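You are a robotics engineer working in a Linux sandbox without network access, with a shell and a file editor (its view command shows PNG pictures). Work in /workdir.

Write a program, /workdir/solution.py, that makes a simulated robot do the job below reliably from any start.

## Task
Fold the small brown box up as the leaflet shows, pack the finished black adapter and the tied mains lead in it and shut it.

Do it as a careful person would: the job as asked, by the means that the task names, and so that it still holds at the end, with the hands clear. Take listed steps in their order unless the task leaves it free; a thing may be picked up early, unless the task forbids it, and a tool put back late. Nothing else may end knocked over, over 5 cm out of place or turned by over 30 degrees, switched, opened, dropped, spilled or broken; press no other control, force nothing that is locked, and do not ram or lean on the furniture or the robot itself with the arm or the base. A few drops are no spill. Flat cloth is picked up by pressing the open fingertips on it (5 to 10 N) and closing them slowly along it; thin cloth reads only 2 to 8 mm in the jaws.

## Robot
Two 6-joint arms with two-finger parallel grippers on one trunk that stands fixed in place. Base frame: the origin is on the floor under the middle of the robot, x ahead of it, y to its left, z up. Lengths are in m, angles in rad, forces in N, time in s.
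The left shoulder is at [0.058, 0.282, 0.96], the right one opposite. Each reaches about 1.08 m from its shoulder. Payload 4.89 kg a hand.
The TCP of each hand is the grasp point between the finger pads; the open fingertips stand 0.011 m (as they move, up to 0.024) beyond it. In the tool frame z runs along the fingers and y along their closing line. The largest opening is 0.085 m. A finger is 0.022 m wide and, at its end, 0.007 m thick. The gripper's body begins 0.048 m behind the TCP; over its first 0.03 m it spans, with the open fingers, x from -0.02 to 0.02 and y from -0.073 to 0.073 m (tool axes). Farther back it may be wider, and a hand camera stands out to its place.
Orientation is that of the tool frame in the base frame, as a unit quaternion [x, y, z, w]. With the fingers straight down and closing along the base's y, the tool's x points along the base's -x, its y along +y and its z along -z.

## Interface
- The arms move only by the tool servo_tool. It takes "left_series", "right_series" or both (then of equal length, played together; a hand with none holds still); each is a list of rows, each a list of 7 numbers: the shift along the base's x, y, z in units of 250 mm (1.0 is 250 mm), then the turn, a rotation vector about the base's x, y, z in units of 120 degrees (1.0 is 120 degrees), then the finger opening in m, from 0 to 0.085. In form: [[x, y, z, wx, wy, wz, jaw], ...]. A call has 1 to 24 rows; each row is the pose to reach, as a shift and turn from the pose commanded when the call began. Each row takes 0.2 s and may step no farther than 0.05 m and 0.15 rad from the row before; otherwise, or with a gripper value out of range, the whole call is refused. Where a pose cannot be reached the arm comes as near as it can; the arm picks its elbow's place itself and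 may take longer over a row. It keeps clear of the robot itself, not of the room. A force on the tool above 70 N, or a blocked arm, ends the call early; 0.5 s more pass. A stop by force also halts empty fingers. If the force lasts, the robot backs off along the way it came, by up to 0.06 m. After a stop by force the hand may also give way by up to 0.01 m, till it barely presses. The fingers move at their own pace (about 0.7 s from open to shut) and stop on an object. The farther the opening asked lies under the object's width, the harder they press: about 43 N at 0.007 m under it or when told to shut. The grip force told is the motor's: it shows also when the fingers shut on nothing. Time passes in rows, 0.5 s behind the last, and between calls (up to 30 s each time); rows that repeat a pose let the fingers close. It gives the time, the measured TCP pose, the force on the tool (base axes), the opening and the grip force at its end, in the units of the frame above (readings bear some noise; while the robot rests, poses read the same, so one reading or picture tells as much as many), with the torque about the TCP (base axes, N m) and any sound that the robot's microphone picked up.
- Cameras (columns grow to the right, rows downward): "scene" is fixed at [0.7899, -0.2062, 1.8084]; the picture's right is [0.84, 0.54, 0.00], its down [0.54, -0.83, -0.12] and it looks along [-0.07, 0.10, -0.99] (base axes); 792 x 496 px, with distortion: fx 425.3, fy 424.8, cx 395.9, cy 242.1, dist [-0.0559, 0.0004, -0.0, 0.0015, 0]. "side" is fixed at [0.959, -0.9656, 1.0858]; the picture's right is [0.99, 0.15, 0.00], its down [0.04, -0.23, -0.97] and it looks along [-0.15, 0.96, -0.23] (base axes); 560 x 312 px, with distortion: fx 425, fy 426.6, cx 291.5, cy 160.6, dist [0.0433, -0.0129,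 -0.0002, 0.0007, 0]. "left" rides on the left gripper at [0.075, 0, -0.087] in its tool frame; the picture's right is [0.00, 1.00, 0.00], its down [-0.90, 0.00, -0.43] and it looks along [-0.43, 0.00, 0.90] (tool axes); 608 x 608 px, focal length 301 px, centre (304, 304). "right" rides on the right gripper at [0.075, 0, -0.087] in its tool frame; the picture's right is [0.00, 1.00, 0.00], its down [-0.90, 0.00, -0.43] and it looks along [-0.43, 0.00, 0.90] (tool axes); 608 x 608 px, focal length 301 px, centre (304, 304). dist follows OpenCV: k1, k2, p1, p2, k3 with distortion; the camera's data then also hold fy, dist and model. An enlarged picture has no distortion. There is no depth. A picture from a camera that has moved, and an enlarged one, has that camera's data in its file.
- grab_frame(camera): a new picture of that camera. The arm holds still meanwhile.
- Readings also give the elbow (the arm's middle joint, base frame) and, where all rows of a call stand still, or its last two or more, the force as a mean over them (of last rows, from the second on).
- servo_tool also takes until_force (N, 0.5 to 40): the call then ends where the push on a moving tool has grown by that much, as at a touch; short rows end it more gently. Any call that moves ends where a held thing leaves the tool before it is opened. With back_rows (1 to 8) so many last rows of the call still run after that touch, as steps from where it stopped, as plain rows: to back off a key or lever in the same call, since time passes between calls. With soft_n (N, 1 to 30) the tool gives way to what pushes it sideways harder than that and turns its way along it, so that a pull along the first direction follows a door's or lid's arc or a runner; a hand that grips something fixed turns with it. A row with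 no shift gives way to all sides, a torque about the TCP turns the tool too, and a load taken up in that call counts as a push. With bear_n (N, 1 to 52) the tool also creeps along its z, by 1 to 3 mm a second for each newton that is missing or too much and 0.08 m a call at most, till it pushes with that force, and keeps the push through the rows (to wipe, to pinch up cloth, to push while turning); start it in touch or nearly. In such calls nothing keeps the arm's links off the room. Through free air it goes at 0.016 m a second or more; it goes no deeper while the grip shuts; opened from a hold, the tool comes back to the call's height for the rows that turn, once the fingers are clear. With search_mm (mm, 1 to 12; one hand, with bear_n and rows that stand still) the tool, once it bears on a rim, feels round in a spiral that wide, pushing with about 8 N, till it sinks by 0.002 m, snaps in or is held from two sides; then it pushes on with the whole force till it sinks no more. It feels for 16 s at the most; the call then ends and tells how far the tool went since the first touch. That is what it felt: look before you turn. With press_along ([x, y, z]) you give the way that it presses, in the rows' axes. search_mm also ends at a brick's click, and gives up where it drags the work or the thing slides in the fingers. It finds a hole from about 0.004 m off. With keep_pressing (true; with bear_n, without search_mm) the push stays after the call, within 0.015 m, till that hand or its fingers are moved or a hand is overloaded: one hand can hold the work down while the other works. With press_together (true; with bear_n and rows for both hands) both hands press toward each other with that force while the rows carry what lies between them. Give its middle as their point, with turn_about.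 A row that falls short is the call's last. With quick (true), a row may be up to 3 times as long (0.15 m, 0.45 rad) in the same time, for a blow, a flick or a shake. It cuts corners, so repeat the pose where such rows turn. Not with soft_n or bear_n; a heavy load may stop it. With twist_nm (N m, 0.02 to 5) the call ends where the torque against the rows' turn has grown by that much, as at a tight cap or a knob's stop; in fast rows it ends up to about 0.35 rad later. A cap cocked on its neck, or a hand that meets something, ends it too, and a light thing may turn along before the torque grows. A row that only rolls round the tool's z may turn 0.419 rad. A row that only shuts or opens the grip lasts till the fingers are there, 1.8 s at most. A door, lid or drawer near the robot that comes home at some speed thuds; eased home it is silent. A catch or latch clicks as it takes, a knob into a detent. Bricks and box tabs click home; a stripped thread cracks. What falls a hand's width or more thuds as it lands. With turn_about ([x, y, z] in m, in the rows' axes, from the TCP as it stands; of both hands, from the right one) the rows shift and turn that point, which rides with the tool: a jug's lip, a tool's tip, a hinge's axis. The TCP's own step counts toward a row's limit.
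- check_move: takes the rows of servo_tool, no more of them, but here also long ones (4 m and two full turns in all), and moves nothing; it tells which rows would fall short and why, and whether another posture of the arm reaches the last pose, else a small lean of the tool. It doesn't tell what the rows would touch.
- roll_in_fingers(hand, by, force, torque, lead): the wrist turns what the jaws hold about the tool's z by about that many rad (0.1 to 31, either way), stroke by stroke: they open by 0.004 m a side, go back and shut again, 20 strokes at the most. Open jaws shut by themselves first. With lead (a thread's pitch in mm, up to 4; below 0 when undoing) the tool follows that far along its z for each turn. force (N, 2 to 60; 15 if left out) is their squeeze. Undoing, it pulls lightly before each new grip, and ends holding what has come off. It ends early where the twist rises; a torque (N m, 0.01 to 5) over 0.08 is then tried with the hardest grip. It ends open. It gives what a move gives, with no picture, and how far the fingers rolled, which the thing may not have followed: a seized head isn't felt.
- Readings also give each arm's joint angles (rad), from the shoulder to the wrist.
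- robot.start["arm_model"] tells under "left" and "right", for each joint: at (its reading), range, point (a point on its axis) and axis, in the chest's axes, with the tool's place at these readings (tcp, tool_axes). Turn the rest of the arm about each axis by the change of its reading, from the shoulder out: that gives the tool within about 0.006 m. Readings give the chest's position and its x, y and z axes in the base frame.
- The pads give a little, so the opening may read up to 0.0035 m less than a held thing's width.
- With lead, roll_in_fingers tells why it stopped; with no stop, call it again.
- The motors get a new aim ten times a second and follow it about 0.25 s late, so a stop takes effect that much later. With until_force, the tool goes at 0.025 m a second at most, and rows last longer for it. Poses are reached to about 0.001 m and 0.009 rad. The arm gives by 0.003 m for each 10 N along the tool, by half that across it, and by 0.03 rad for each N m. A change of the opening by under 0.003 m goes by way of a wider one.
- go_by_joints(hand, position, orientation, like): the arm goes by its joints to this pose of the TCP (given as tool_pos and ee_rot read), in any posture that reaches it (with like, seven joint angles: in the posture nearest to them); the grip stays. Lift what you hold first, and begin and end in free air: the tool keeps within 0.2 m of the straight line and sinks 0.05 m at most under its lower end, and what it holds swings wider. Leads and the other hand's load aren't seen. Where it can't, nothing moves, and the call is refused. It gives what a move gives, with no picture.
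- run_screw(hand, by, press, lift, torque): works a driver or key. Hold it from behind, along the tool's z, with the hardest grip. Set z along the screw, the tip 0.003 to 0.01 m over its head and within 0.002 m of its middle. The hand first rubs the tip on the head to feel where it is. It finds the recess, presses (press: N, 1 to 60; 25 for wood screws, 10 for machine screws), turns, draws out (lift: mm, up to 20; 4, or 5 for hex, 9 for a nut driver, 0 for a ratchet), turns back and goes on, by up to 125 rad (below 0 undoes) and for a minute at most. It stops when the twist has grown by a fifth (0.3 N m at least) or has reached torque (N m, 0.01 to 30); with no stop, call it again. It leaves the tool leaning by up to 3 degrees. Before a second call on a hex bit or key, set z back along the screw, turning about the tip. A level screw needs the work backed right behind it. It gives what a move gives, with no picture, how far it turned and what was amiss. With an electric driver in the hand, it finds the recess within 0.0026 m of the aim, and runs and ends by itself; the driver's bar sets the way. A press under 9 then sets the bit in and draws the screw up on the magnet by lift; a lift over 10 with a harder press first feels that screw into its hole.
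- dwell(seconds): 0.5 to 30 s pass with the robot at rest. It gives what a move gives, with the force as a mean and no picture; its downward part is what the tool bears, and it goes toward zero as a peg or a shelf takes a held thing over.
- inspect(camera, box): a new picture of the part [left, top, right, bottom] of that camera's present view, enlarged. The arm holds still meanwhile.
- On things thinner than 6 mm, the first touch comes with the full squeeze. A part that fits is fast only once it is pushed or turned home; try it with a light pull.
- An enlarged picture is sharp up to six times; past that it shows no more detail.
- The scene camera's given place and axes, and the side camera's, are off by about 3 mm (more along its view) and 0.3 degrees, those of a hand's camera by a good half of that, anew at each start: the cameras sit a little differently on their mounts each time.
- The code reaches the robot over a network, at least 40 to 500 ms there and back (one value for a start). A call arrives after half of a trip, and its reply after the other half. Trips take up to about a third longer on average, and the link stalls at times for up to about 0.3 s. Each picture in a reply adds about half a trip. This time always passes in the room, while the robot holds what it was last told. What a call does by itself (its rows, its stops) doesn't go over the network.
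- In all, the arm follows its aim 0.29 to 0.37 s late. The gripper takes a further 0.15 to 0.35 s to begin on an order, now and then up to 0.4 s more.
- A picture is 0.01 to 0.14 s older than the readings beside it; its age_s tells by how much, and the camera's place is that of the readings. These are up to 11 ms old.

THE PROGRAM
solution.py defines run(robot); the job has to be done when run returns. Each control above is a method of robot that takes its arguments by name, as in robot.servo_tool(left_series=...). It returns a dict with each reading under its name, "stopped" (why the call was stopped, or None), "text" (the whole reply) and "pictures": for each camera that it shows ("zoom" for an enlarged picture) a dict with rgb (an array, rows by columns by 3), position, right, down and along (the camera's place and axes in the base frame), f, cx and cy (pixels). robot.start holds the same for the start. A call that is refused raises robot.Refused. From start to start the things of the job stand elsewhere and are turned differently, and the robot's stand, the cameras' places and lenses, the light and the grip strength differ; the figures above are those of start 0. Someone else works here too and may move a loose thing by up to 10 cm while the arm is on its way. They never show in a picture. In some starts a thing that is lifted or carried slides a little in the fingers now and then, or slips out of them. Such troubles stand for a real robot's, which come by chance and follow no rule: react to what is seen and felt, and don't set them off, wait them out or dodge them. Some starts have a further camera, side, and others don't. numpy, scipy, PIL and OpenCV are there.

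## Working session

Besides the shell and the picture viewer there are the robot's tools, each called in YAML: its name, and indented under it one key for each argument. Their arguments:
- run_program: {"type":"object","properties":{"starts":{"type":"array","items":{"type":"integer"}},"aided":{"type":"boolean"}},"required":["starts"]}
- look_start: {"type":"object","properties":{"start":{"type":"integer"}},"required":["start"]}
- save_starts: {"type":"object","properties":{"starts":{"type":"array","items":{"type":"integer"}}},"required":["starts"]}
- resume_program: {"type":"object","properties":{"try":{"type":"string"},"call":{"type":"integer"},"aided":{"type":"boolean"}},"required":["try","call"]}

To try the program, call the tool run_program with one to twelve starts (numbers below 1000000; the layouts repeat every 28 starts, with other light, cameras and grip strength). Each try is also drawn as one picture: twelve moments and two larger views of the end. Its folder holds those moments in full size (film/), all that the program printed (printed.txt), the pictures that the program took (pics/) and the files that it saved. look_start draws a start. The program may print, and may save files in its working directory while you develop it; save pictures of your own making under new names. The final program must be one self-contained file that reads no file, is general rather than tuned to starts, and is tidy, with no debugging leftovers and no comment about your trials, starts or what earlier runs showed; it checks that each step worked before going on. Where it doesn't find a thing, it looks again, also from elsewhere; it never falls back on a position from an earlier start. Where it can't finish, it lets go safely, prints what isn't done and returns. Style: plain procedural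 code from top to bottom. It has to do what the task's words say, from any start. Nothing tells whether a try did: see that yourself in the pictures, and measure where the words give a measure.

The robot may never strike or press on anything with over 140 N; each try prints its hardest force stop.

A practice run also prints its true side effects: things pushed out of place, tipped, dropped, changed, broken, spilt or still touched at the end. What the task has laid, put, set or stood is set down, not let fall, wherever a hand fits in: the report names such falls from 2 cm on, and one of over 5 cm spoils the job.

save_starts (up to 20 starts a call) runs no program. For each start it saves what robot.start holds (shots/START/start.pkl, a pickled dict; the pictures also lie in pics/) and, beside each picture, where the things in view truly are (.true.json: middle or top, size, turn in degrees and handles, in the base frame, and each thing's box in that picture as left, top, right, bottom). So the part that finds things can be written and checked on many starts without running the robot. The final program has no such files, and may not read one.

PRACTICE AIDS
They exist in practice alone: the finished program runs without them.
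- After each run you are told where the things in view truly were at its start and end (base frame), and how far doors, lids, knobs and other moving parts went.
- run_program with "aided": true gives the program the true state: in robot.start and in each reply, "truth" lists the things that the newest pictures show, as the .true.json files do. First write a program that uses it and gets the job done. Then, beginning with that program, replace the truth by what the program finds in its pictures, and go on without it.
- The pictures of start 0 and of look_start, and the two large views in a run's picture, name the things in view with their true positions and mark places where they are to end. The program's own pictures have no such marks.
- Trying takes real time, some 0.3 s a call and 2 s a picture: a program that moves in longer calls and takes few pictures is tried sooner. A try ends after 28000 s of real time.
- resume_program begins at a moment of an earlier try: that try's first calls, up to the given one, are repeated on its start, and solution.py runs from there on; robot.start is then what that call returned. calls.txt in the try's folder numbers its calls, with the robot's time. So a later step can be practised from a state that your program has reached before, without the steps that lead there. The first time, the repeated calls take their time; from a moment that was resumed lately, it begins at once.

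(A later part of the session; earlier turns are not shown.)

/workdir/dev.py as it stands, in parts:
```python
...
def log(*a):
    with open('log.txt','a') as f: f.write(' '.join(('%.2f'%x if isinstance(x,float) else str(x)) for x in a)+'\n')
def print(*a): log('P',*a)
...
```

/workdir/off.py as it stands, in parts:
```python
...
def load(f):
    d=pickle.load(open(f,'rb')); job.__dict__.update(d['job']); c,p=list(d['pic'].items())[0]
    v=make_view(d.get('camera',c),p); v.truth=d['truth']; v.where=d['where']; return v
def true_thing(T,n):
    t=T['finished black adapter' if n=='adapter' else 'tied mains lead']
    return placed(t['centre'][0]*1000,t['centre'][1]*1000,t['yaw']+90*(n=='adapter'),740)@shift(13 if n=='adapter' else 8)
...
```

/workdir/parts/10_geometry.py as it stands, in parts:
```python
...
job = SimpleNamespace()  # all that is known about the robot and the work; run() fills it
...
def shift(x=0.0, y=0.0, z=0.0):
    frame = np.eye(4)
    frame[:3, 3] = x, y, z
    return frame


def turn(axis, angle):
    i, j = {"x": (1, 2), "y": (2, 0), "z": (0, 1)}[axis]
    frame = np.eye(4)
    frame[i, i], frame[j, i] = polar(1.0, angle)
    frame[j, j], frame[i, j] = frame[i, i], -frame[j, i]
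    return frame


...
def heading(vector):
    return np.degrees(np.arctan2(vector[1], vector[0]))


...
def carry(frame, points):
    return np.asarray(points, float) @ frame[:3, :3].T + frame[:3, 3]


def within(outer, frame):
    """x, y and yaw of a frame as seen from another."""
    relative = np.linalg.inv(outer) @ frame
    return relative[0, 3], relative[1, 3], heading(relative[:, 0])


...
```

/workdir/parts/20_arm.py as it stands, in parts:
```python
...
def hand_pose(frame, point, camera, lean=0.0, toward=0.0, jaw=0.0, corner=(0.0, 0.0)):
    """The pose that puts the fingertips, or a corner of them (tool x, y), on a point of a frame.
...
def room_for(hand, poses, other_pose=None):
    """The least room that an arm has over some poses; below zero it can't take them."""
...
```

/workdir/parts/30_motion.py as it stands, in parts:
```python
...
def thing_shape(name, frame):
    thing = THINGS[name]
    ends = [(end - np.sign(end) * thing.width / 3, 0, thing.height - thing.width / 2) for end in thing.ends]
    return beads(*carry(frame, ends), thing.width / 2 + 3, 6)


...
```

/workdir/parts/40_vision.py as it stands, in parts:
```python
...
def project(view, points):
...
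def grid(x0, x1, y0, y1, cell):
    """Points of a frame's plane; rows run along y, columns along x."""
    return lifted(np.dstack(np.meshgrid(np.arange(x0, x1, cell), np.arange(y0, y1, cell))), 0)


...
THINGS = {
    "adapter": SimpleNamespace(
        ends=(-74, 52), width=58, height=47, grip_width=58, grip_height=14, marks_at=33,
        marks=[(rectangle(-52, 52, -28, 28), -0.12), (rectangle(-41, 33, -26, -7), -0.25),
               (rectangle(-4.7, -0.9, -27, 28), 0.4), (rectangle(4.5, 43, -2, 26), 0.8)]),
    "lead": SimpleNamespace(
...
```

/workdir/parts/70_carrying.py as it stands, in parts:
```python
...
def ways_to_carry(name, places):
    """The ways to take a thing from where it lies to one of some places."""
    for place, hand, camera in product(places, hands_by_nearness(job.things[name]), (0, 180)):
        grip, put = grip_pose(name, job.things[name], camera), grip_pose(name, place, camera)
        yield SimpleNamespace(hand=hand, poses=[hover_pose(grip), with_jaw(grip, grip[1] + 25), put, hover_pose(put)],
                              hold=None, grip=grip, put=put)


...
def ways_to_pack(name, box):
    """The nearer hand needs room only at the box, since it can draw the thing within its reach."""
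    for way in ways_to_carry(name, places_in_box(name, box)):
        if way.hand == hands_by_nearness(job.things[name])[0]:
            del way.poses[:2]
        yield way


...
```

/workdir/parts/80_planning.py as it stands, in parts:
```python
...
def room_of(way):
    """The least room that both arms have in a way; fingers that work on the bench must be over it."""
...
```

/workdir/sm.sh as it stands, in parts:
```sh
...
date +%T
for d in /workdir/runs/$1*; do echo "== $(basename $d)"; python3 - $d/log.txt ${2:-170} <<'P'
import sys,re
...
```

run_program:
  starts: [8,23,3,0,16,11]
  aided: true

```text
start 8: the program ran to its end; ended at 907 s after 346 calls; force stops 1, the hardest at 70 N; side effects: none; picture: runs/033_start8/film.png
truly, at the start (base frame, m): small brown box middle [0.439, -0.484, 0.741], turned 32.0 degrees; finished black adapter middle [0.532, -0.769, 0.764], turned -90.0 degrees; small brown box inside top [0.438, -0.483, 0.742], turned 32.0 degrees; tied mains lead middle [0.372, -0.047, 0.754], turned 168.0 degrees; small brown box right lid wing middle [0.432, -0.276, 0.741], turned to 0.0 degrees (shut 90.0, open 0.0); white adapter cover middle [0.38, -1.012, 0.749], turned 3.0 degrees; small brown box lid flap middle [0.302, -0.264, 0.741], turned to -0.0 degrees (shut 90.0, open 0.0); white adapter cover middle [0.474, -1.018, 0.749], turned -2.0 degrees; small brown box right back ear middle [0.488, -0.348, 0.741], turned to 0.0 degrees (shut 90.0, open 0.0); small brown box lid middle [0.346, -0.334, 0.741], turned to -0.0 degrees (shut 90.0, open 0.0); white adapter cover middle [0.568, -1.01, 0.749], turned 1.0 degrees; line lamp switch rocker middle [0.785, -0.25, 1.193], turned to 7.0 degrees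 (shut -7.0, open 7.0); small brown box back wall middle [0.391, -0.407, 0.741], turned to -0.0 degrees (shut 90.0, open 0.0); small brown box left front ear middle [0.389, -0.619, 0.741], turned to -0.0 degrees (shut 90.0, open 0.0); white coiled lead middle [0.331, -1.176, 0.745], turned -175.0 degrees; small brown box right side middle [0.536, -0.424, 0.741], turned to -0.0 degrees (shut 90.0, open 0.0)
truly, at the end (base frame, m): small brown box middle [0.414, -0.333, 0.741], turned -4.0 degrees; finished black adapter middle [0.411, -0.328, 0.765], turned -98.0 degrees; small brown box inside top [0.414, -0.331, 0.742], turned -4.0 degrees; tied mains lead middle [0.593, -0.051, 0.754], turned -180.0 degrees; small brown box lid flap middle [0.43, -0.117, 0.839], turned to 69.3 degrees (shut 90.0, open 0.0); small brown box right lid wing middle [0.507, -0.179, 0.81], turned to 92.3 degrees (shut 90.0, open 0.0); small brown box lid middle [0.426, -0.167, 0.79], turned to 1.5 degrees (shut 90.0, open 0.0); small brown box left lid wing middle [0.344, -0.167, 0.81], turned to 92.2 degrees (shut 90.0, open 0.0); small brown box right back ear middle [0.475, -0.277, 0.768], turned to 89.3 degrees (shut 90.0, open 0.0); line lamp switch rocker middle [0.785, -0.25, 1.193], turned to 7.0 degrees (shut -7.0, open 7.0); small brown box back wall middle [0.421, -0.245, 0.752], turned to 24.4 degrees (shut 90.0, open 0.0); small brown box left back ear middle [0.362, -0.268, 0.769], turned to 89.0 degrees (shut 90.0, open 0.0); small brown box right side middle [0.499, -0.339, 0.769], turned to 91.3 degrees (shut 90.0, open 0.0); small brown box wall top middle [0.41, -0.392, 0.797], turned to 92.9 degrees (shut 90.0, open 0.0); small brown box left side middle [0.329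, -0.326, 0.769], turned to 90.0 degrees (shut 90.0, open 0.0); small brown box right front ear middle [0.466, -0.396, 0.768], turned to 89.6 degrees (shut 90.0, open 0.0)
truly, parts that move: small brown box right lid wing turns from 90 (shut) to 0 (open) degrees: 0 at the start, 0 to 154.9 on the way, 92.3 at the end; small brown box lid flap turns from 90 (shut) to 0 (open) degrees: -0 at the start, -0 to 118.5 on the way, 69.3 at the end; small brown box right back ear turns from 90 (shut) to 0 (open) degrees: 0 at the start, -71.4 to 149.8 on the way, 89.3 at the end; small brown box lid turns from 90 (shut) to 0 (open) degrees: -0 at the start, -0.2 to 16 on the way, 1.5 at the end; line lamp switch rocker turns from -7 (shut) to 7 (open) degrees: 7 at the start, 7 to 7 on the way, 7 at the end; small brown box back wall turns from 90 (shut) to 0 (open) degrees: -0 at the start, -0.6 to 90.4 on the way, 24.4 at the end; small brown box left front ear turns from 90 (shut) to 0 (open) degrees: -0 at the start, -71 to 149.9 on the way, 89.6 at the end; small brown box right side turns from 90 (shut) to 0 (open) degrees: -0 at the start, -0 to 161 on the way, 91.3 at the end

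start 23: the program ran to its end; ended at 798 s after 293 calls; force stops 0; side effects: none; picture: runs/033_start23/film.png
truly, at the start (base frame, m): small brown box middle [0.734, -0.043, 0.741], turned 60.0 degrees; finished black adapter middle [1.004, -0.217, 0.764], turned -173.0 degrees; small brown box inside top [0.733, -0.042, 0.742], turned 60.0 degrees; tied mains lead middle [0.45, 0.175, 0.754], turned -81.0 degrees; small brown box lid flap middle [0.509, 0.086, 0.741], turned to -0.0 degrees (shut 90.0, open 0.0); small brown box right lid wing middle [0.629, 0.137, 0.741], turned to 0.0 degrees (shut 90.0, open 0.0); small brown box lid middle [0.581, 0.045, 0.741], turned to -0.0 degrees (shut 90.0, open 0.0); small brown box right back ear middle [0.713, 0.1, 0.741], turned to 0.0 degrees (shut 90.0, open 0.0); small brown box back wall middle [0.656, 0.002, 0.741], turned to -0.0 degrees (shut 90.0, open 0.0); small brown box left lid wing middle [0.526, -0.043, 0.741], turned to 0.0 degrees (shut 90.0, open 0.0); small brown box left back ear middle [0.6, -0.097, 0.741], turned to 0.0 degrees (shut 90.0, open 0.0); small brown box left side middle [0.677, -0.142, 0.741], turned to -0.0 degrees (shut 90.0, open 0.0); small brown box left front ear middle [0.754, -0.186, 0.741], turned to -0.0 degrees (shut 90.0, open 0.0); small brown box right side middle [0.791, 0.056, 0.741], turned to -0.0 degrees (shut 90.0, open 0.0); line lamp switch rocker middle [0.838, 0.343, 1.193], turned to 7.0 degrees (shut -7.0, open 7.0); leaflet middle [0.947, 0.123, 0.883], turned -45.0 degrees
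truly, at the end (base frame, m): small brown box middle [0.715, -0.076, 0.741], turned 35.0 degrees; finished black adapter middle [0.728, -0.092, 0.765], turned -55.0 degrees; small brown box inside top [0.714, -0.075, 0.742], turned 35.0 degrees; tied mains lead middle [0.45, 0.175, 0.754], turned -81.0 degrees; small brown box lid flap middle [0.592, 0.1, 0.84], turned to 72.5 degrees (shut 90.0, open 0.0); small brown box right lid wing middle [0.691, 0.102, 0.81], turned to 92.3 degrees (shut 90.0, open 0.0); small brown box wall top middle [0.75, -0.125, 0.797], turned to 88.6 degrees (shut 90.0, open 0.0); small brown box lid middle [0.62, 0.06, 0.79], turned to 1.1 degrees (shut 90.0, open 0.0); small brown box left lid wing middle [0.557, 0.008, 0.81], turned to 93.0 degrees (shut 90.0, open 0.0); small brown box front wall middle [0.751, -0.127, 0.769], turned to 89.5 degrees (shut 90.0, open 0.0); small brown box right front ear middle [0.795, -0.093, 0.768], turned to 89.6 degrees (shut 90.0, open 0.0); small brown box inner wall middle [0.748, -0.123, 0.769], turned to 90.7 degrees (shut 90.0, open 0.0); line lamp switch rocker middle [0.838, 0.343, 1.193], turned to 7.0 degrees (shut -7.0, open 7.0); small brown box left front ear middle [0.704, -0.157, 0.768], turned to 89.6 degrees (shut 90.0, open 0.0); small brown box right side middle [0.785, -0.027, 0.769], turned to 91.3 degrees (shut 90.0, open 0.0); small brown box left side middle [0.645, -0.125, 0.769], turned to 91.3 degrees (shut 90.0, open 0.0)
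truly, parts that move: small brown box lid flap turns from 90 (shut) to 0 (open) degrees: -0 at the start, -0 to 123.8 on the way, 72.5 at the end; small brown box right lid wing turns from 90 (shut) to 0 (open) degrees: 0 at the start, 0 to 154.8 on the way, 92.3 at the end; small brown box lid turns from 90 (shut) to 0 (open) degrees: -0 at the start, -0.2 to 15.5 on the way, 1.1 at the end; small brown box right back ear turns from 90 (shut) to 0 (open) degrees: 0 at the start, -72 to 150 on the way, 89.3 at the end; small brown box back wall turns from 90 (shut) to 0 (open) degrees: -0 at the start, -0.2 to 90.4 on the way, 24.9 at the end; small brown box left lid wing turns from 90 (shut) to 0 (open) degrees: 0 at the start, 0 to 155.9 on the way, 93 at the end; small brown box left back ear turns from 90 (shut) to 0 (open) degrees: 0 at the start, -71.3 to 149.8 on the way, 89.2 at the end; small brown box left side turns from 90 (shut) to 0 (open) degrees: -0 at the start, -0 to 161 on the way, 91.3 at the end

start 3: the program ran to its end; ended at 947 s after 326 calls; force stops 1, the hardest at 70 N; side effects: none; picture: runs/033_start3/film.png
truly, at the start (base frame, m): small brown box middle [0.724, -0.144, 0.741], turned 71.0 degrees; finished black adapter middle [0.907, -0.317, 0.764], turned -150.0 degrees; small brown box inside top [0.722, -0.143, 0.742], turned 71.0 degrees; tied mains lead middle [0.433, 0.162, 0.754], turned 87.0 degrees; small brown box left back ear middle [0.603, -0.223, 0.741], turned to 0.0 degrees (shut 90.0, open 0.0); small brown box left lid wing middle [0.52, -0.184, 0.741], turned to 0.0 degrees (shut 90.0, open 0.0); small brown box left side middle [0.687, -0.252, 0.741], turned to -0.0 degrees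 (shut 90.0, open 0.0); small brown box right lid wing middle [0.586, 0.011, 0.741], turned to 0.0 degrees (shut 90.0, open 0.0); small brown box back wall middle [0.638, -0.115, 0.741], turned to -0.0 degrees (shut 90.0, open 0.0); small brown box lid middle [0.556, -0.088, 0.741], turned to -0.0 degrees (shut 90.0, open 0.0); small brown box right back ear middle [0.675, -0.008, 0.741], turned to 0.0 degrees (shut 90.0, open 0.0); leaflet middle [0.83, 0.104, 0.883], turned -41.0 degrees; small brown box left front ear middle [0.772, -0.28, 0.741], turned to -0.0 degrees (shut 90.0, open 0.0); small brown box lid flap middle [0.478, -0.061, 0.741], turned to -0.0 degrees (shut 90.0, open 0.0); small brown box front wall middle [0.809, -0.173, 0.741], turned to -0.0 degrees (shut 90.0, open 0.0); small brown box right side middle [0.76, -0.036, 0.741], turned to -0.0 degrees (shut 90.0, open 0.0)
truly, at the end (base frame, m): small brown box middle [0.659, -0.137, 0.741], turned 35.0 degrees; finished black adapter middle [0.672, -0.152, 0.765], turned -54.0 degrees; small brown box inside top [0.658, -0.136, 0.742], turned 35.0 degrees; tied mains lead middle [0.388, 0.153, 0.754], turned 90.0 degrees; small brown box lid flap middle [0.536, 0.036, 0.844], turned to 71.1 degrees (shut 90.0, open 0.0); small brown box right lid wing middle [0.634, 0.038, 0.813], turned to 92.8 degrees (shut 90.0, open 0.0); small brown box left lid wing middle [0.501, -0.056, 0.813], turned to 92.4 degrees (shut 90.0, open 0.0); small brown box lid middle [0.564, -0.003, 0.793], turned to 1.7 degrees (shut 90.0, open 0.0); small brown box wall top middle [0.694, -0.186, 0.797], turned to 88.3 degrees (shut 90.0, open 0.0); small brown box right front ear middle [0.739, -0.153, 0.768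], turned to 89.6 degrees (shut 90.0, open 0.0); small brown box front wall middle [0.695, -0.188, 0.769], turned to 89.5 degrees (shut 90.0, open 0.0); small brown box inner wall middle [0.692, -0.183, 0.769], turned to 91.0 degrees (shut 90.0, open 0.0); small brown box right side middle [0.729, -0.087, 0.769], turned to 91.2 degrees (shut 90.0, open 0.0); small brown box left front ear middle [0.648, -0.218, 0.768], turned to 89.6 degrees (shut 90.0, open 0.0); small brown box back wall middle [0.608, -0.066, 0.753], turned to 26.4 degrees (shut 90.0, open 0.0); small brown box right back ear middle [0.67, -0.055, 0.768], turned to 89.4 degrees (shut 90.0, open 0.0)
truly, parts that move: small brown box left back ear turns from 90 (shut) to 0 (open) degrees: 0 at the start, -70.5 to 150.2 on the way, 89.4 at the end; small brown box left lid wing turns from 90 (shut) to 0 (open) degrees: 0 at the start, 0 to 155.2 on the way, 92.4 at the end; small brown box left side turns from 90 (shut) to 0 (open) degrees: -0 at the start, -0 to 160.8 on the way, 90.9 at the end; small brown box right lid wing turns from 90 (shut) to 0 (open) degrees: 0 at the start, 0 to 155.6 on the way, 92.8 at the end; small brown box back wall turns from 90 (shut) to 0 (open) degrees: -0 at the start, -0.5 to 90.4 on the way, 26.4 at the end; small brown box lid turns from 90 (shut) to 0 (open) degrees: -0 at the start, -0.3 to 15.9 on the way, 1.7 at the end; small brown box right back ear turns from 90 (shut) to 0 (open) degrees: 0 at the start, -67.9 to 150.1 on the way, 89.4 at the end; small brown box left front ear turns from 90 (shut) to 0 (open) degrees: -0 at the start, -70.5 to 150 on the way, 89.6 at the end

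start 0: the program ran to its end; ended at 648 s after 244 calls; force stops 0; side effects: none; picture: runs/033_start0/film.png
truly, at the start (base frame, m): small brown box middle [0.701, -0.053, 0.741], turned -113.0 degrees; finished black adapter middle [1.051, -0.259, 0.764], turned 167.0 degrees; small brown box inside top [0.702, -0.054, 0.742], turned -113.0 degrees; tied mains lead middle [0.632, 0.242, 0.754], turned 117.0 degrees; line lamp switch rocker middle [0.873, 0.307, 1.193], turned to 7.0 degrees (shut -7.0, open 7.0); small brown box left front ear middle [0.664, 0.086, 0.741], turned to -0.0 degrees (shut 90.0, open 0.0); leaflet middle [0.93, 0.113, 0.883], turned -44.0 degrees; small brown box left side middle [0.746, 0.052, 0.741], turned to -0.0 degrees (shut 90.0, open 0.0); small brown box left back ear middle [0.828, 0.016, 0.741], turned to 0.0 degrees (shut 90.0, open 0.0); small brown box right back ear middle [0.739, -0.193, 0.741], turned to 0.0 degrees (shut 90.0, open 0.0); small brown box inner wall middle [0.563, 0.006, 0.741], turned to -0.0 degrees (shut 90.0, open 0.0); small brown box wall top middle [0.59, -0.006, 0.741], turned to -0.0 degrees (shut 90.0, open 0.0); small brown box front wall middle [0.618, -0.018, 0.741], turned to -0.0 degrees (shut 90.0, open 0.0); small brown box right lid wing middle [0.826, -0.219, 0.741], turned to 0.0 degrees (shut 90.0, open 0.0); small brown box right side middle [0.656, -0.158, 0.741], turned to -0.0 degrees (shut 90.0, open 0.0); small brown box right front ear middle [0.575, -0.123, 0.741], turned to -0.0 degrees (shut 90.0, open 0.0)
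truly, at the end (base frame, m): small brown box middle [0.598, 0.104, 0.741], turned -146.0 degrees; finished black adapter middle [1.051, -0.259, 0.764], turned 167.0 degrees; small brown box inside top [0.599, 0.103, 0.742], turned -146.0 degrees; tied mains lead middle [0.633, 0.264, 0.754], turned 135.0 degrees; small brown box wall top middle [0.565, 0.154, 0.797], turned to 87.0 degrees (shut 90.0, open 0.0); small brown box lid flap middle [0.715, -0.071, 0.846], turned to 71.9 degrees (shut 90.0, open 0.0); small brown box left lid wing middle [0.752, 0.019, 0.815], turned to 93.0 degrees (shut 90.0, open 0.0); small brown box left side middle [0.669, 0.152, 0.769], turned to 90.8 degrees (shut 90.0, open 0.0); small brown box inner wall middle [0.566, 0.152, 0.77], turned to 92.2 degrees (shut 90.0, open 0.0); small brown box left back ear middle [0.678, 0.085, 0.768], turned to 89.1 degrees (shut 90.0, open 0.0); small brown box left front ear middle [0.612, 0.185, 0.768], turned to 89.6 degrees (shut 90.0, open 0.0); small brown box front wall middle [0.563, 0.156, 0.769], turned to 89.5 degrees (shut 90.0, open 0.0); small brown box right lid wing middle [0.616, -0.071, 0.815], turned to 91.2 degrees (shut 90.0, open 0.0); small brown box lid middle [0.688, -0.032, 0.795], turned to 0.8 degrees (shut 90.0, open 0.0); small brown box right back ear middle [0.585, 0.023, 0.768], turned to 89.4 degrees (shut 90.0, open 0.0); line lamp switch rocker middle [0.873, 0.307, 1.193], turned to 7.0 degrees (shut -7.0, open 7.0)
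truly, parts that move: line lamp switch rocker turns from -7 (shut) to 7 (open) degrees: 7 at the start, 7 to 7 on the way, 7 at the end; small brown box left front ear turns from 90 (shut) to 0 (open) degrees: -0 at the start, -57.6 to 150.2 on the way, 89.6 at the end; small brown box left side turns from 90 (shut) to 0 (open) degrees: -0 at the start, -0 to 157.1 on the way, 90.8 at the end; small brown box left back ear turns from 90 (shut) to 0 (open) degrees: 0 at the start, -57.5 to 149.6 on the way, 89.1 at the end; small brown box right back ear turns from 90 (shut) to 0 (open) degrees: 0 at the start, -63.4 to 150 on the way, 89.4 at the end; small brown box inner wall turns from 90 (shut) to 0 (open) degrees: -0 at the start, -0 to 106.7 on the way, 92.2 at the end; small brown box wall top turns from 90 (shut) to 0 (open) degrees: -0 at the start, -0.6 to 102.3 on the way, 87 at the end; small brown box front wall turns from 90 (shut) to 0 (open) degrees: -0 at the start, -0.8 to 90.5 on the way, 89.5 at the end

start 16: the program ran to its end; ended at 790 s after 283 calls; force stops 0; side effects: none; picture: runs/033_start16/film.png
truly, at the start (base frame, m): small brown box middle [0.734, -0.032, 0.741], turned 28.0 degrees; finished black adapter middle [0.97, -0.352, 0.764], turned -34.0 degrees; small brown box inside top [0.734, -0.031, 0.742], turned 28.0 degrees; tied mains lead middle [0.578, 0.23, 0.755], turned 1.0 degrees; line lamp switch rocker middle [0.873, 0.307, 1.193], turned to 7.0 degrees (shut -7.0, open 7.0); small brown box left front ear middle [0.676, -0.164, 0.741], turned to -0.0 degrees (shut 90.0, open 0.0); small brown box lid flap middle [0.612, 0.196, 0.741], turned to -0.0 degrees (shut 90.0, open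 0.0); small brown box right lid wing middle [0.741, 0.175, 0.741], turned to 0.0 degrees (shut 90.0, open 0.0); small brown box lid middle [0.651, 0.124, 0.741], turned to 0.0 degrees (shut 90.0, open 0.0); small brown box inner wall middle [0.805, -0.165, 0.741], turned to -0.0 degrees (shut 90.0, open 0.0); small brown box wall top middle [0.791, -0.139, 0.741], turned to -0.0 degrees (shut 90.0, open 0.0); small brown box front wall middle [0.777, -0.112, 0.741], turned to -0.0 degrees (shut 90.0, open 0.0); small brown box right back ear middle [0.793, 0.1, 0.741], turned to 0.0 degrees (shut 90.0, open 0.0); small brown box left side middle [0.634, -0.086, 0.741], turned to -0.0 degrees (shut 90.0, open 0.0); small brown box left lid wing middle [0.558, 0.078, 0.741], turned to 0.0 degrees (shut 90.0, open 0.0); small brown box back wall middle [0.692, 0.047, 0.741], turned to -0.0 degrees (shut 90.0, open 0.0)
truly, at the end (base frame, m): small brown box middle [0.717, -0.058, 0.741], turned 36.0 degrees; finished black adapter middle [0.726, -0.076, 0.765], turned -54.0 degrees; small brown box inside top [0.716, -0.057, 0.742], turned 36.0 degrees; tied mains lead middle [0.693, -0.026, 0.756], turned 36.0 degrees; small brown box wall top middle [0.752, -0.107, 0.797], turned to 87.8 degrees (shut 90.0, open 0.0); line lamp switch rocker middle [0.873, 0.307, 1.193], turned to 7.0 degrees (shut -7.0, open 7.0); small brown box back wall middle [0.68, -0.007, 0.769], turned to 87.9 degrees (shut 90.0, open 0.0); small brown box right back ear middle [0.728, 0.023, 0.768], turned to 89.6 degrees (shut 90.0, open 0.0); small brown box lid middle [0.714, -0.053, 0.797], turned to 92.1 degrees (shut 90.0, open 0.0); small brown box front wall middle [0.754, -0.109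, 0.769], turned to 89.5 degrees (shut 90.0, open 0.0); small brown box lid flap middle [0.749, -0.102, 0.773], turned to 87.8 degrees (shut 90.0, open 0.0); small brown box left back ear middle [0.637, -0.042, 0.768], turned to 89.6 degrees (shut 90.0, open 0.0); small brown box inner wall middle [0.751, -0.104, 0.769], turned to 91.4 degrees (shut 90.0, open 0.0); small brown box right front ear middle [0.798, -0.074, 0.768], turned to 89.6 degrees (shut 90.0, open 0.0); small brown box left front ear middle [0.707, -0.139, 0.768], turned to 89.6 degrees (shut 90.0, open 0.0); small brown box right lid wing middle [0.781, -0.009, 0.776], turned to 95.1 degrees (shut 90.0, open 0.0)
truly, parts that move: line lamp switch rocker turns from -7 (shut) to 7 (open) degrees: 7 at the start, 7 to 7 on the way, 7 at the end; small brown box left front ear turns from 90 (shut) to 0 (open) degrees: -0 at the start, -61.4 to 150.3 on the way, 89.6 at the end; small brown box lid flap turns from 90 (shut) to 0 (open) degrees: -0 at the start, -0 to 126.5 on the way, 87.8 at the end; small brown box right lid wing turns from 90 (shut) to 0 (open) degrees: 0 at the start, 0 to 159.3 on the way, 95.1 at the end; small brown box lid turns from 90 (shut) to 0 (open) degrees: 0 at the start, -0.2 to 92.1 on the way, 92.1 at the end; small brown box inner wall turns from 90 (shut) to 0 (open) degrees: -0 at the start, -0 to 104.6 on the way, 91.4 at the end; small brown box wall top turns from 90 (shut) to 0 (open) degrees: -0 at the start, -0 to 102.5 on the way, 87.8 at the end; small brown box front wall turns from 90 (shut) to 0 (open) degrees: -0 at the start, -0.1 to 90.5 on the way, 89.5 at the end

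start 11: the program ran to its end; ended at 766 s after 297 calls; force stops 0; side effects: none; picture: runs/033_start11/film.png
truly, at the start (base frame, m): small brown box middle [0.474, -0.402, 0.741], turned 3.0 degrees; finished black adapter middle [0.531, -0.71, 0.764], turned 81.0 degrees; small brown box inside top [0.474, -0.401, 0.742], turned 3.0 degrees; tied mains lead middle [0.556, -0.047, 0.754], turned 12.0 degrees; small brown box lid flap middle [0.462, -0.143, 0.741], turned to -0.0 degrees (shut 90.0, open 0.0); small brown box right lid wing middle [0.569, -0.218, 0.741], turned to 0.0 degrees (shut 90.0, open 0.0); small brown box left side middle [0.36, -0.407, 0.741], turned to -0.0 degrees (shut 90.0, open 0.0); small brown box left front ear middle [0.364, -0.496, 0.741], turned to -0.0 degrees (shut 90.0, open 0.0); small brown box front wall middle [0.478, -0.492, 0.741], turned to -0.0 degrees (shut 90.0, open 0.0); small brown box wall top middle [0.479, -0.522, 0.741], turned to -0.0 degrees (shut 90.0, open 0.0); small brown box lid middle [0.466, -0.225, 0.741], turned to -0.0 degrees (shut 90.0, open 0.0); small brown box left back ear middle [0.356, -0.318, 0.741], turned to 0.0 degrees (shut 90.0, open 0.0); small brown box inner wall middle [0.481, -0.552, 0.741], turned to -0.0 degrees (shut 90.0, open 0.0); small brown box back wall middle [0.47, -0.312, 0.741], turned to -0.0 degrees (shut 90.0, open 0.0); small brown box right side middle [0.588, -0.397, 0.741], turned to -0.0 degrees (shut 90.0, open 0.0); small brown box right front ear middle [0.592, -0.486, 0.741], turned to -0.0 degrees (shut 90.0, open 0.0)
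truly, at the end (base frame, m): small brown box middle [0.451, -0.309, 0.741], turned -15.0 degrees; finished black adapter middle [0.44, -0.326, 0.765], turned -111.0 degrees; small brown box inside top [0.451, -0.308, 0.742], turned -15.0 degrees; tied mains lead middle [0.631, 0.019, 0.754], turned -1.0 degrees; small brown box lid flap middle [0.504, -0.107, 0.847], turned to 72.2 degrees (shut 90.0, open 0.0); small brown box right lid wing middle [0.569, -0.179, 0.815], turned to 93.4 degrees (shut 90.0, open 0.0); small brown box lid middle [0.492, -0.151, 0.795], turned to 1.7 degrees (shut 90.0, open 0.0); small brown box left lid wing middle [0.411, -0.138, 0.815], turned to 92.1 degrees (shut 90.0, open 0.0); small brown box right back ear middle [0.52, -0.265, 0.768], turned to 89.1 degrees (shut 90.0, open 0.0); line lamp switch rocker middle [0.835, -0.2, 1.193], turned to 7.0 degrees (shut -7.0, open 7.0); small brown box back wall middle [0.473, -0.225, 0.754], turned to 27.4 degrees (shut 90.0, open 0.0); small brown box left back ear middle [0.411, -0.237, 0.768], turned to 89.1 degrees (shut 90.0, open 0.0); small brown box right side middle [0.533, -0.331, 0.769], turned to 91.3 degrees (shut 90.0, open 0.0); small brown box wall top middle [0.436, -0.367, 0.797], turned to 87.5 degrees (shut 90.0, open 0.0); small brown box left side middle [0.368, -0.287, 0.769], turned to 90.6 degrees (shut 90.0, open 0.0); small brown box inner wall middle [0.436, -0.364, 0.77], turned to 91.8 degrees (shut 90.0, open 0.0)
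truly, parts that move: small brown box lid flap turns from 90 (shut) to 0 (open) degrees: -0 at the start, -0 to 127.3 on the way, 72.2 at the end; small brown box right lid wing turns from 90 (shut) to 0 (open) degrees: 0 at the start, 0 to 156.6 on the way, 93.4 at the end; small brown box left side turns from 90 (shut) to 0 (open) degrees: -0 at the start, -0 to 161 on the way, 90.6 at the end; small brown box left front ear turns from 90 (shut) to 0 (open) degrees: -0 at the start, -71.4 to 149.9 on the way, 89.6 at the end; small brown box front wall turns from 90 (shut) to 0 (open) degrees: -0 at the start, -0.1 to 90.5 on the way, 89.5 at the end; small brown box wall top turns from 90 (shut) to 0 (open) degrees: -0 at the start, -0 to 102 on the way, 87.5 at the end; small brown box lid turns from 90 (shut) to 0 (open) degrees: -0 at the start, -0.2 to 16.2 on the way, 1.7 at the end; small brown box left back ear turns from 90 (shut) to 0 (open) degrees: 0 at the start, -71.4 to 149.5 on the way, 89.1 at the end
```

```bash
cd /workdir && ./sm.sh 033 200
```

```text
20:23:02
== 033_start0
.. RS94; LS93; LS91; RS92; LS91; RS91; FW48; <click, click> FW90; Cl+[-1 -1 -3] T lead left [-283 -183 -114]. B slid to [185 180 168]. BW33; BW1; LW93; RW91; FL72; BW28;
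P Trouble as I tried to pack the adapter: the arms have no room for it
.
P Trouble as I tried to pack the adapter: the arms have no room for it
.
P Trouble as I tried to pack the adapter: the arms have no room for it
.
P Trouble as I tried to pack the adapter: the arms have no room for it
.
P Stopped: could not pack the adapter. Not done: pack the adapter, pack the lead, shut the lid.
== 033_start11
.. RS95; Cl+[-1 -0 -0]
   ! 37 78 set_down>travel  l [181.1 412.3 30.5] F[ 0.5 0.2 -0.4] j0.0  stopped in row 5 (left hand): the held thing left the tool; the commanded pose is now the measured one
P Trouble as I tried to fold up the left side: stopped in row 5 (left hand): the held thing left the tool; the commanded pose is now the measured one
 LS0 Cl+[-1 1 2] T lead left [183 414 -3]. B slid to [170 120 -12]. LS96; LS91; RS92; LS91; RS92; FW48; <click, click> FW90; BW33; BW2; LW92; RW94; FL75; BW28; Ca+[2 -3 6] T adapter right [11 4 -0] Ca+[1 -1 3]. Ca+[-8 1 -3]
P Trouble as I tried to pack the adapter: the fingers met something on their way down to the adapter
. Ca+[-7 2 -6]
P Trouble as I tried to pack the adapter: the fingers met something on their way down to the adapter
. Ca+[-7 2 -6]
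P Trouble as I tried to pack the adapter: the fingers met something on their way down to the adapter
.
P Stopped: could not pack the adapter. Not done: pack the adapter, pack the lead, shut the lid.
== 033_start16
.. Cl+[0 1 -1]
   ! 23 41 set_down>travel  l [-92.1 348.5 32. ] F[ 0.7 -0.7 -0.5] j0.1  stopped in row 8 (left hand): the held thing left the tool; the commanded pose is now the measured one
P Trouble as I tried to fold up the left side: stopped in row 8 (left hand): the held thing left the tool; the commanded pose is now the measured one
 LS0 LS94; B slid to [170 90 -12]. RS96; LS91; RS92; LS91; RS92; FW48; <click, click> FW90; BW35; BW1; e1.9 LW92; e2.1 RW95; e1.4 FL75; BW28; e1.6 Ca+[-6 1 -5] T adapter right [11 4 -0] Ca+[-7 1 -6].; Cl+[-2 1 0] T lead left [7 37 0] Cl+[-1 1 -0] e2.1; BW88;
P The box is folded, packed and shut.
== 033_start23
.. LS96; B slid to [160 30 -12]. RS96; LS92; RS92; LS91; RS92; FW48; <click, click> FW90; BW33; BW2; LW93; RW92; FL73;
   ! 216 600 f>stand_lid_up  l [ 0.5 117.5 194. ] F[0.2 0.5 0.6] j24.7 BW=6 LID=0 left hand out of reach, approached as far as the arm can: row 4 (row 4: joint 3 at its end (1 is at the shoulder); sho
 BW25;. Ca+[-7 3 -6] T adapter right [11 4 -0] Ca+[-7 1 -5]. Ca+[3 -3 4] Ca+[-8 2 -5] Ca+[2 -3 4] Ca+[-7 2 -5]
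P Trouble as I tried to pack the adapter: the adapter keeps changing its place
. Ca+[2 -2 4] Ca+[-8 3 -5] Ca+[3 -3 4] Ca+[-8 2 -5]
P Trouble as I tried to pack the adapter: the adapter keeps changing its place
. Ca+[2 -3 4] Ca+[-7 2 -5] Ca+[2 -4 4] Ca+[-8 3 -5]
P Trouble as I tried to pack the adapter: the adapter keeps changing its place
.
P Stopped: could not pack the adapter. Not done: pack the adapter, pack the lead, shut the lid.
== 033_start3
.. Ca+[-7 3 -6] T adapter right [-151 -256 -116]. LS96 LF=-39(-30); LF=-39(-30); LS92; RS92; LS92; RS92; B slid to [170 30 -12]. FW49 IW=11(2); <click, click> FW90; Cl+[0 -2 0] T lead left [-46 397 55]. BW0 FL=4(13) BW33; BW2; LW92; RW93; FL74;
   ! 253 752 f>stand_lid_up  l [ -0.5 117.6 191.6] F[-0.3 0.2 -0.5] j24.6 BW=6 LID=1 left hand out of reach, approached as far as the arm can: row 4 (row 4: joint 3 at its end (1 is at the shoulder); 
   ! 254 757 f>stand_lid_up  l [ 0.4 269.7 4.7] F[1. 0.6 1.5] j0.0 FL=71 stopped in row 21 (left hand): the force on the tool passed its limit at 70 N (the readings are from after the stop); the comma
P Trouble as I tried to stand the lid up: stopped in row 21 (left hand): the force on the tool passed its limit at 70 N (the readings are from after the stop); the commanded pose is now the measured o
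 a0.82 BW6
   ! 267 794 f>stand_lid_up  l [ -0.3 117.1 193. ] F[-0.1 0.1 0.1] j24.7 BW=6 LID=1 left hand out of reach, approached as far as the arm can: row 4 (row 4: joint 3 at its end (1 is at the shoulder); s
 BW26; Ca+[-7 2 -6] T adapter right [11 4 -0] Ca+[-9 1 -6]. Ca+[-9 2 -6]
P Trouble as I tried to pack the adapter: the fingers met something on their way down to the adapter
. Ca+[-8 3 -6]
P Trouble as I tried to pack the adapter: the fingers met something on their way down to the adapter
. Ca+[-9 1 -3]
P Trouble as I tried to pack the adapter: the fingers met something on their way down to the adapter
.
P Stopped: could not pack the adapter. Not done: pack the adapter, pack the lead, shut the lid.
== 033_start8
.. Cl+[-0 -0 0] RS96; LS96; LS92; RS91; Cl+[-0 -1 0] T lead left [352 292 148]. B slid to [170 150 -0]. LS90; RS91; FW48; <click, click> FW90; BW33; BW2; LW92; RW92; FL70;
   ! 231 622 f>stand_lid_up  l [ 1.5 119. 189.3] F[-0. 0.4 -0.3] j24.9 BW=6 LID=1 left hand out of reach, approached as far as the arm can: row 4 (row 4: joint 3 at its end (1 is at the shoulder); sho
   ! 232 628 f>stand_lid_up  l [ -0.8 265.7 4.5] F[-0.6 -0.6 0.5] j1.8  stopped in row 21 (left hand): the force on the tool passed its limit at 70 N (the readings are from after the stop); the comman
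P Trouble as I tried to stand the lid up: stopped in row 21 (left hand): the force on the tool passed its limit at 70 N (the readings are from after the stop); the commanded pose is now the measured o
 BW6
   ! 247 666 f>stand_lid_up  l [ 0.1 118. 191.5] F[ 0.1 0. -0.1] j24.6 BW=6 LID=1 left hand out of reach, approached as far as the arm can: row 4 (row 4: joint 3 at its end (1 is at the shoulder); sho
 BW24; Ca+[1 -3 3] T adapter right [11 4 -0]
   ! 263 707 f>pack  r [14.1 30.6 88. ] F[-0.3 -0.3 0.2] j0.0  right hand out of reach, approached as far as the arm can: row 2 (row 2: the arm would meet the other arm; short by 0.017 m and 0.0 rad)
   ! 265 712 f>pack  r [12.3 32.2 89.8] F[ 0.4 0.3 -0.2] j0.0  right hand out of reach, approached as far as the arm can: row 2 (row 2: the arm would meet the other arm; short by 0.018 m and 0.0 rad)
 Ca+[3 -3 8].; Cl+[-0 1 0]
P Trouble as I tried to pack the lead: the lead met something on its way down
. Cl+[0 1 0]
P Trouble as I tried to pack the lead: the lead met something on its way down
. Cl+[0 1 0]
P Trouble as I tried to pack the lead: the lead met something on its way down
. Cl+[1 0 0]
P Trouble as I tried to pack the lead: the lead met something on its way down
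.
P Stopped: could not pack the lead. Not done: pack the lead, shut the lid.
```

```bash
cd /workdir && cat > t5.py <<'E'
from off import *
import re
ims=[]
for d in sorted(glob.glob('runs/033*')+glob.glob('runs/028*')):
    L=open(d+'/log.txt').read().split('\n')
    for a,b in zip(L,L[1:]):
        if b.startswith('C adapter'):
            v=load(d+'/p%03d.pkl'%int(a.split()[1])); T=true_thing(v.truth,'adapter')
            cam=carry(np.linalg.inv(T),v.frame[:3,3]).round()
            key=(d,int(np.sign(cam[0])),abs(within(job.box,T)[1])<60)
            if key in [k for k,_ in ims]: continue
            px=project(v,carry(T,grid(-90,70,-55,55,0.5)+(0,0,33)))
            im=(255*(cv2.remap(v.rgb,px.astype('f4'),None,1)/255)**0.55).astype('u1')[...,::-1].copy()
            for p,_ in THINGS['adapter'].marks: cv2.polylines(im,[((p+(90,55))*2).astype('i4')],True,(0,0,255),1)
            cv2.putText(im,d[-7:]+str(cam),(2,12),0,0.4,(0,255,255),1); ims.append((key,im))
ims=[i for _,i in ims][:12]; ims+=[ims[0]*0]*(-len(ims)%4)
cv2.imwrite('v/m.png',np.vstack([np.hstack(ims[i:i+4]) for i in range(0,len(ims),4)]))
fs=sorted(glob.glob('runs/033_start0/p2*.pkl')); load(fs[-1])
fr=job.things['adapter']; print(np.array(within(job.bench,fr)))
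print([(w.hand,round(room_of(w))) for w in ways_to_carry('adapter',[fr])],[(w.hand,round(room_of(w))) for w in ways_to_pack('adapter',job.box)])
hand='right';name='adapter';frame=fr
line = shift(*frame[:3, 3]) @ turn("z", heading(job.shoulder[hand] - frame[:3, 3]))
shape = thing_shape(name, np.linalg.inv(line) @ frame); behind = (shape[:, 0] - shape[:, 3]).min(); print(behind)
for lean in (25,35,45,52,60): print(lean,[round(room_for(hand,[hand_pose(line,(behind-b,0,17),c,lean,jaw=25)])) for b in (45,20) for c in(165,195)])
E
python3 t5.py; awk '/T lead/{f=1} f&&/raise_back/{print; n++} n>7{exit}' runs/033_start3/log.txt | cut -c1-130
```

```text
[ 250. -355. -150.]
[('right', -98), ('right', -98), ('left', -302), ('left', -302)] [('right', 162), ('right', -24), ('left', -302), ('left', -302), ('right', -24), ('right', 141), ('left', -302), ('left', -302)]
-53.73982836482703
25 [-81, -81, -55, -55]
35 [-50, -50, -24, -24]
45 [-28, -28, -3, -3]
52 [-20, -20, 5, 5]
60 [-17, -17, 7, 8]
   . 165 483 raise_back_wall>take_places  r [-0.2 -0.2 5. ] F[-4.1 2.8 14.8] j0.0  
   . 166 484 raise_back_wall>scoop  l [ -1.4 302.7 6.2] F[0. 0.2 0.4] j0.0  
   . 167 487 raise_back_wall>scoop  l [ 0.8 295. -0.1] F[-0.4 4.6 3.8] j0.0  
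   . 168 488 raise_back_wall>scoop  l [ 0.9 295. 0. ] F[-0.2 8.9 5. ] j0.0  
   . 169 490 raise_back_wall>scoop  l [ -0.4 288.6 24.1] F[-0.5 8.1 1.6] j0.0 LID=4 FL=16 
   . 170 492 raise_back_wall>scoop  l [ 1.5 300.3 -0.5] F[0.3 1.8 0.8] j0.0 LID=-0 FL=4 
   . 171 495 raise_back_wall>scoop  l [ 0.6 265.9 22.6] F[0.5 0.2 0.8] j0.0  
   . 172 499 f>raise_back_wall  l [ -0.3 25.5 185.2] F[-0.4 0.1 -0.1] j0.0  
```

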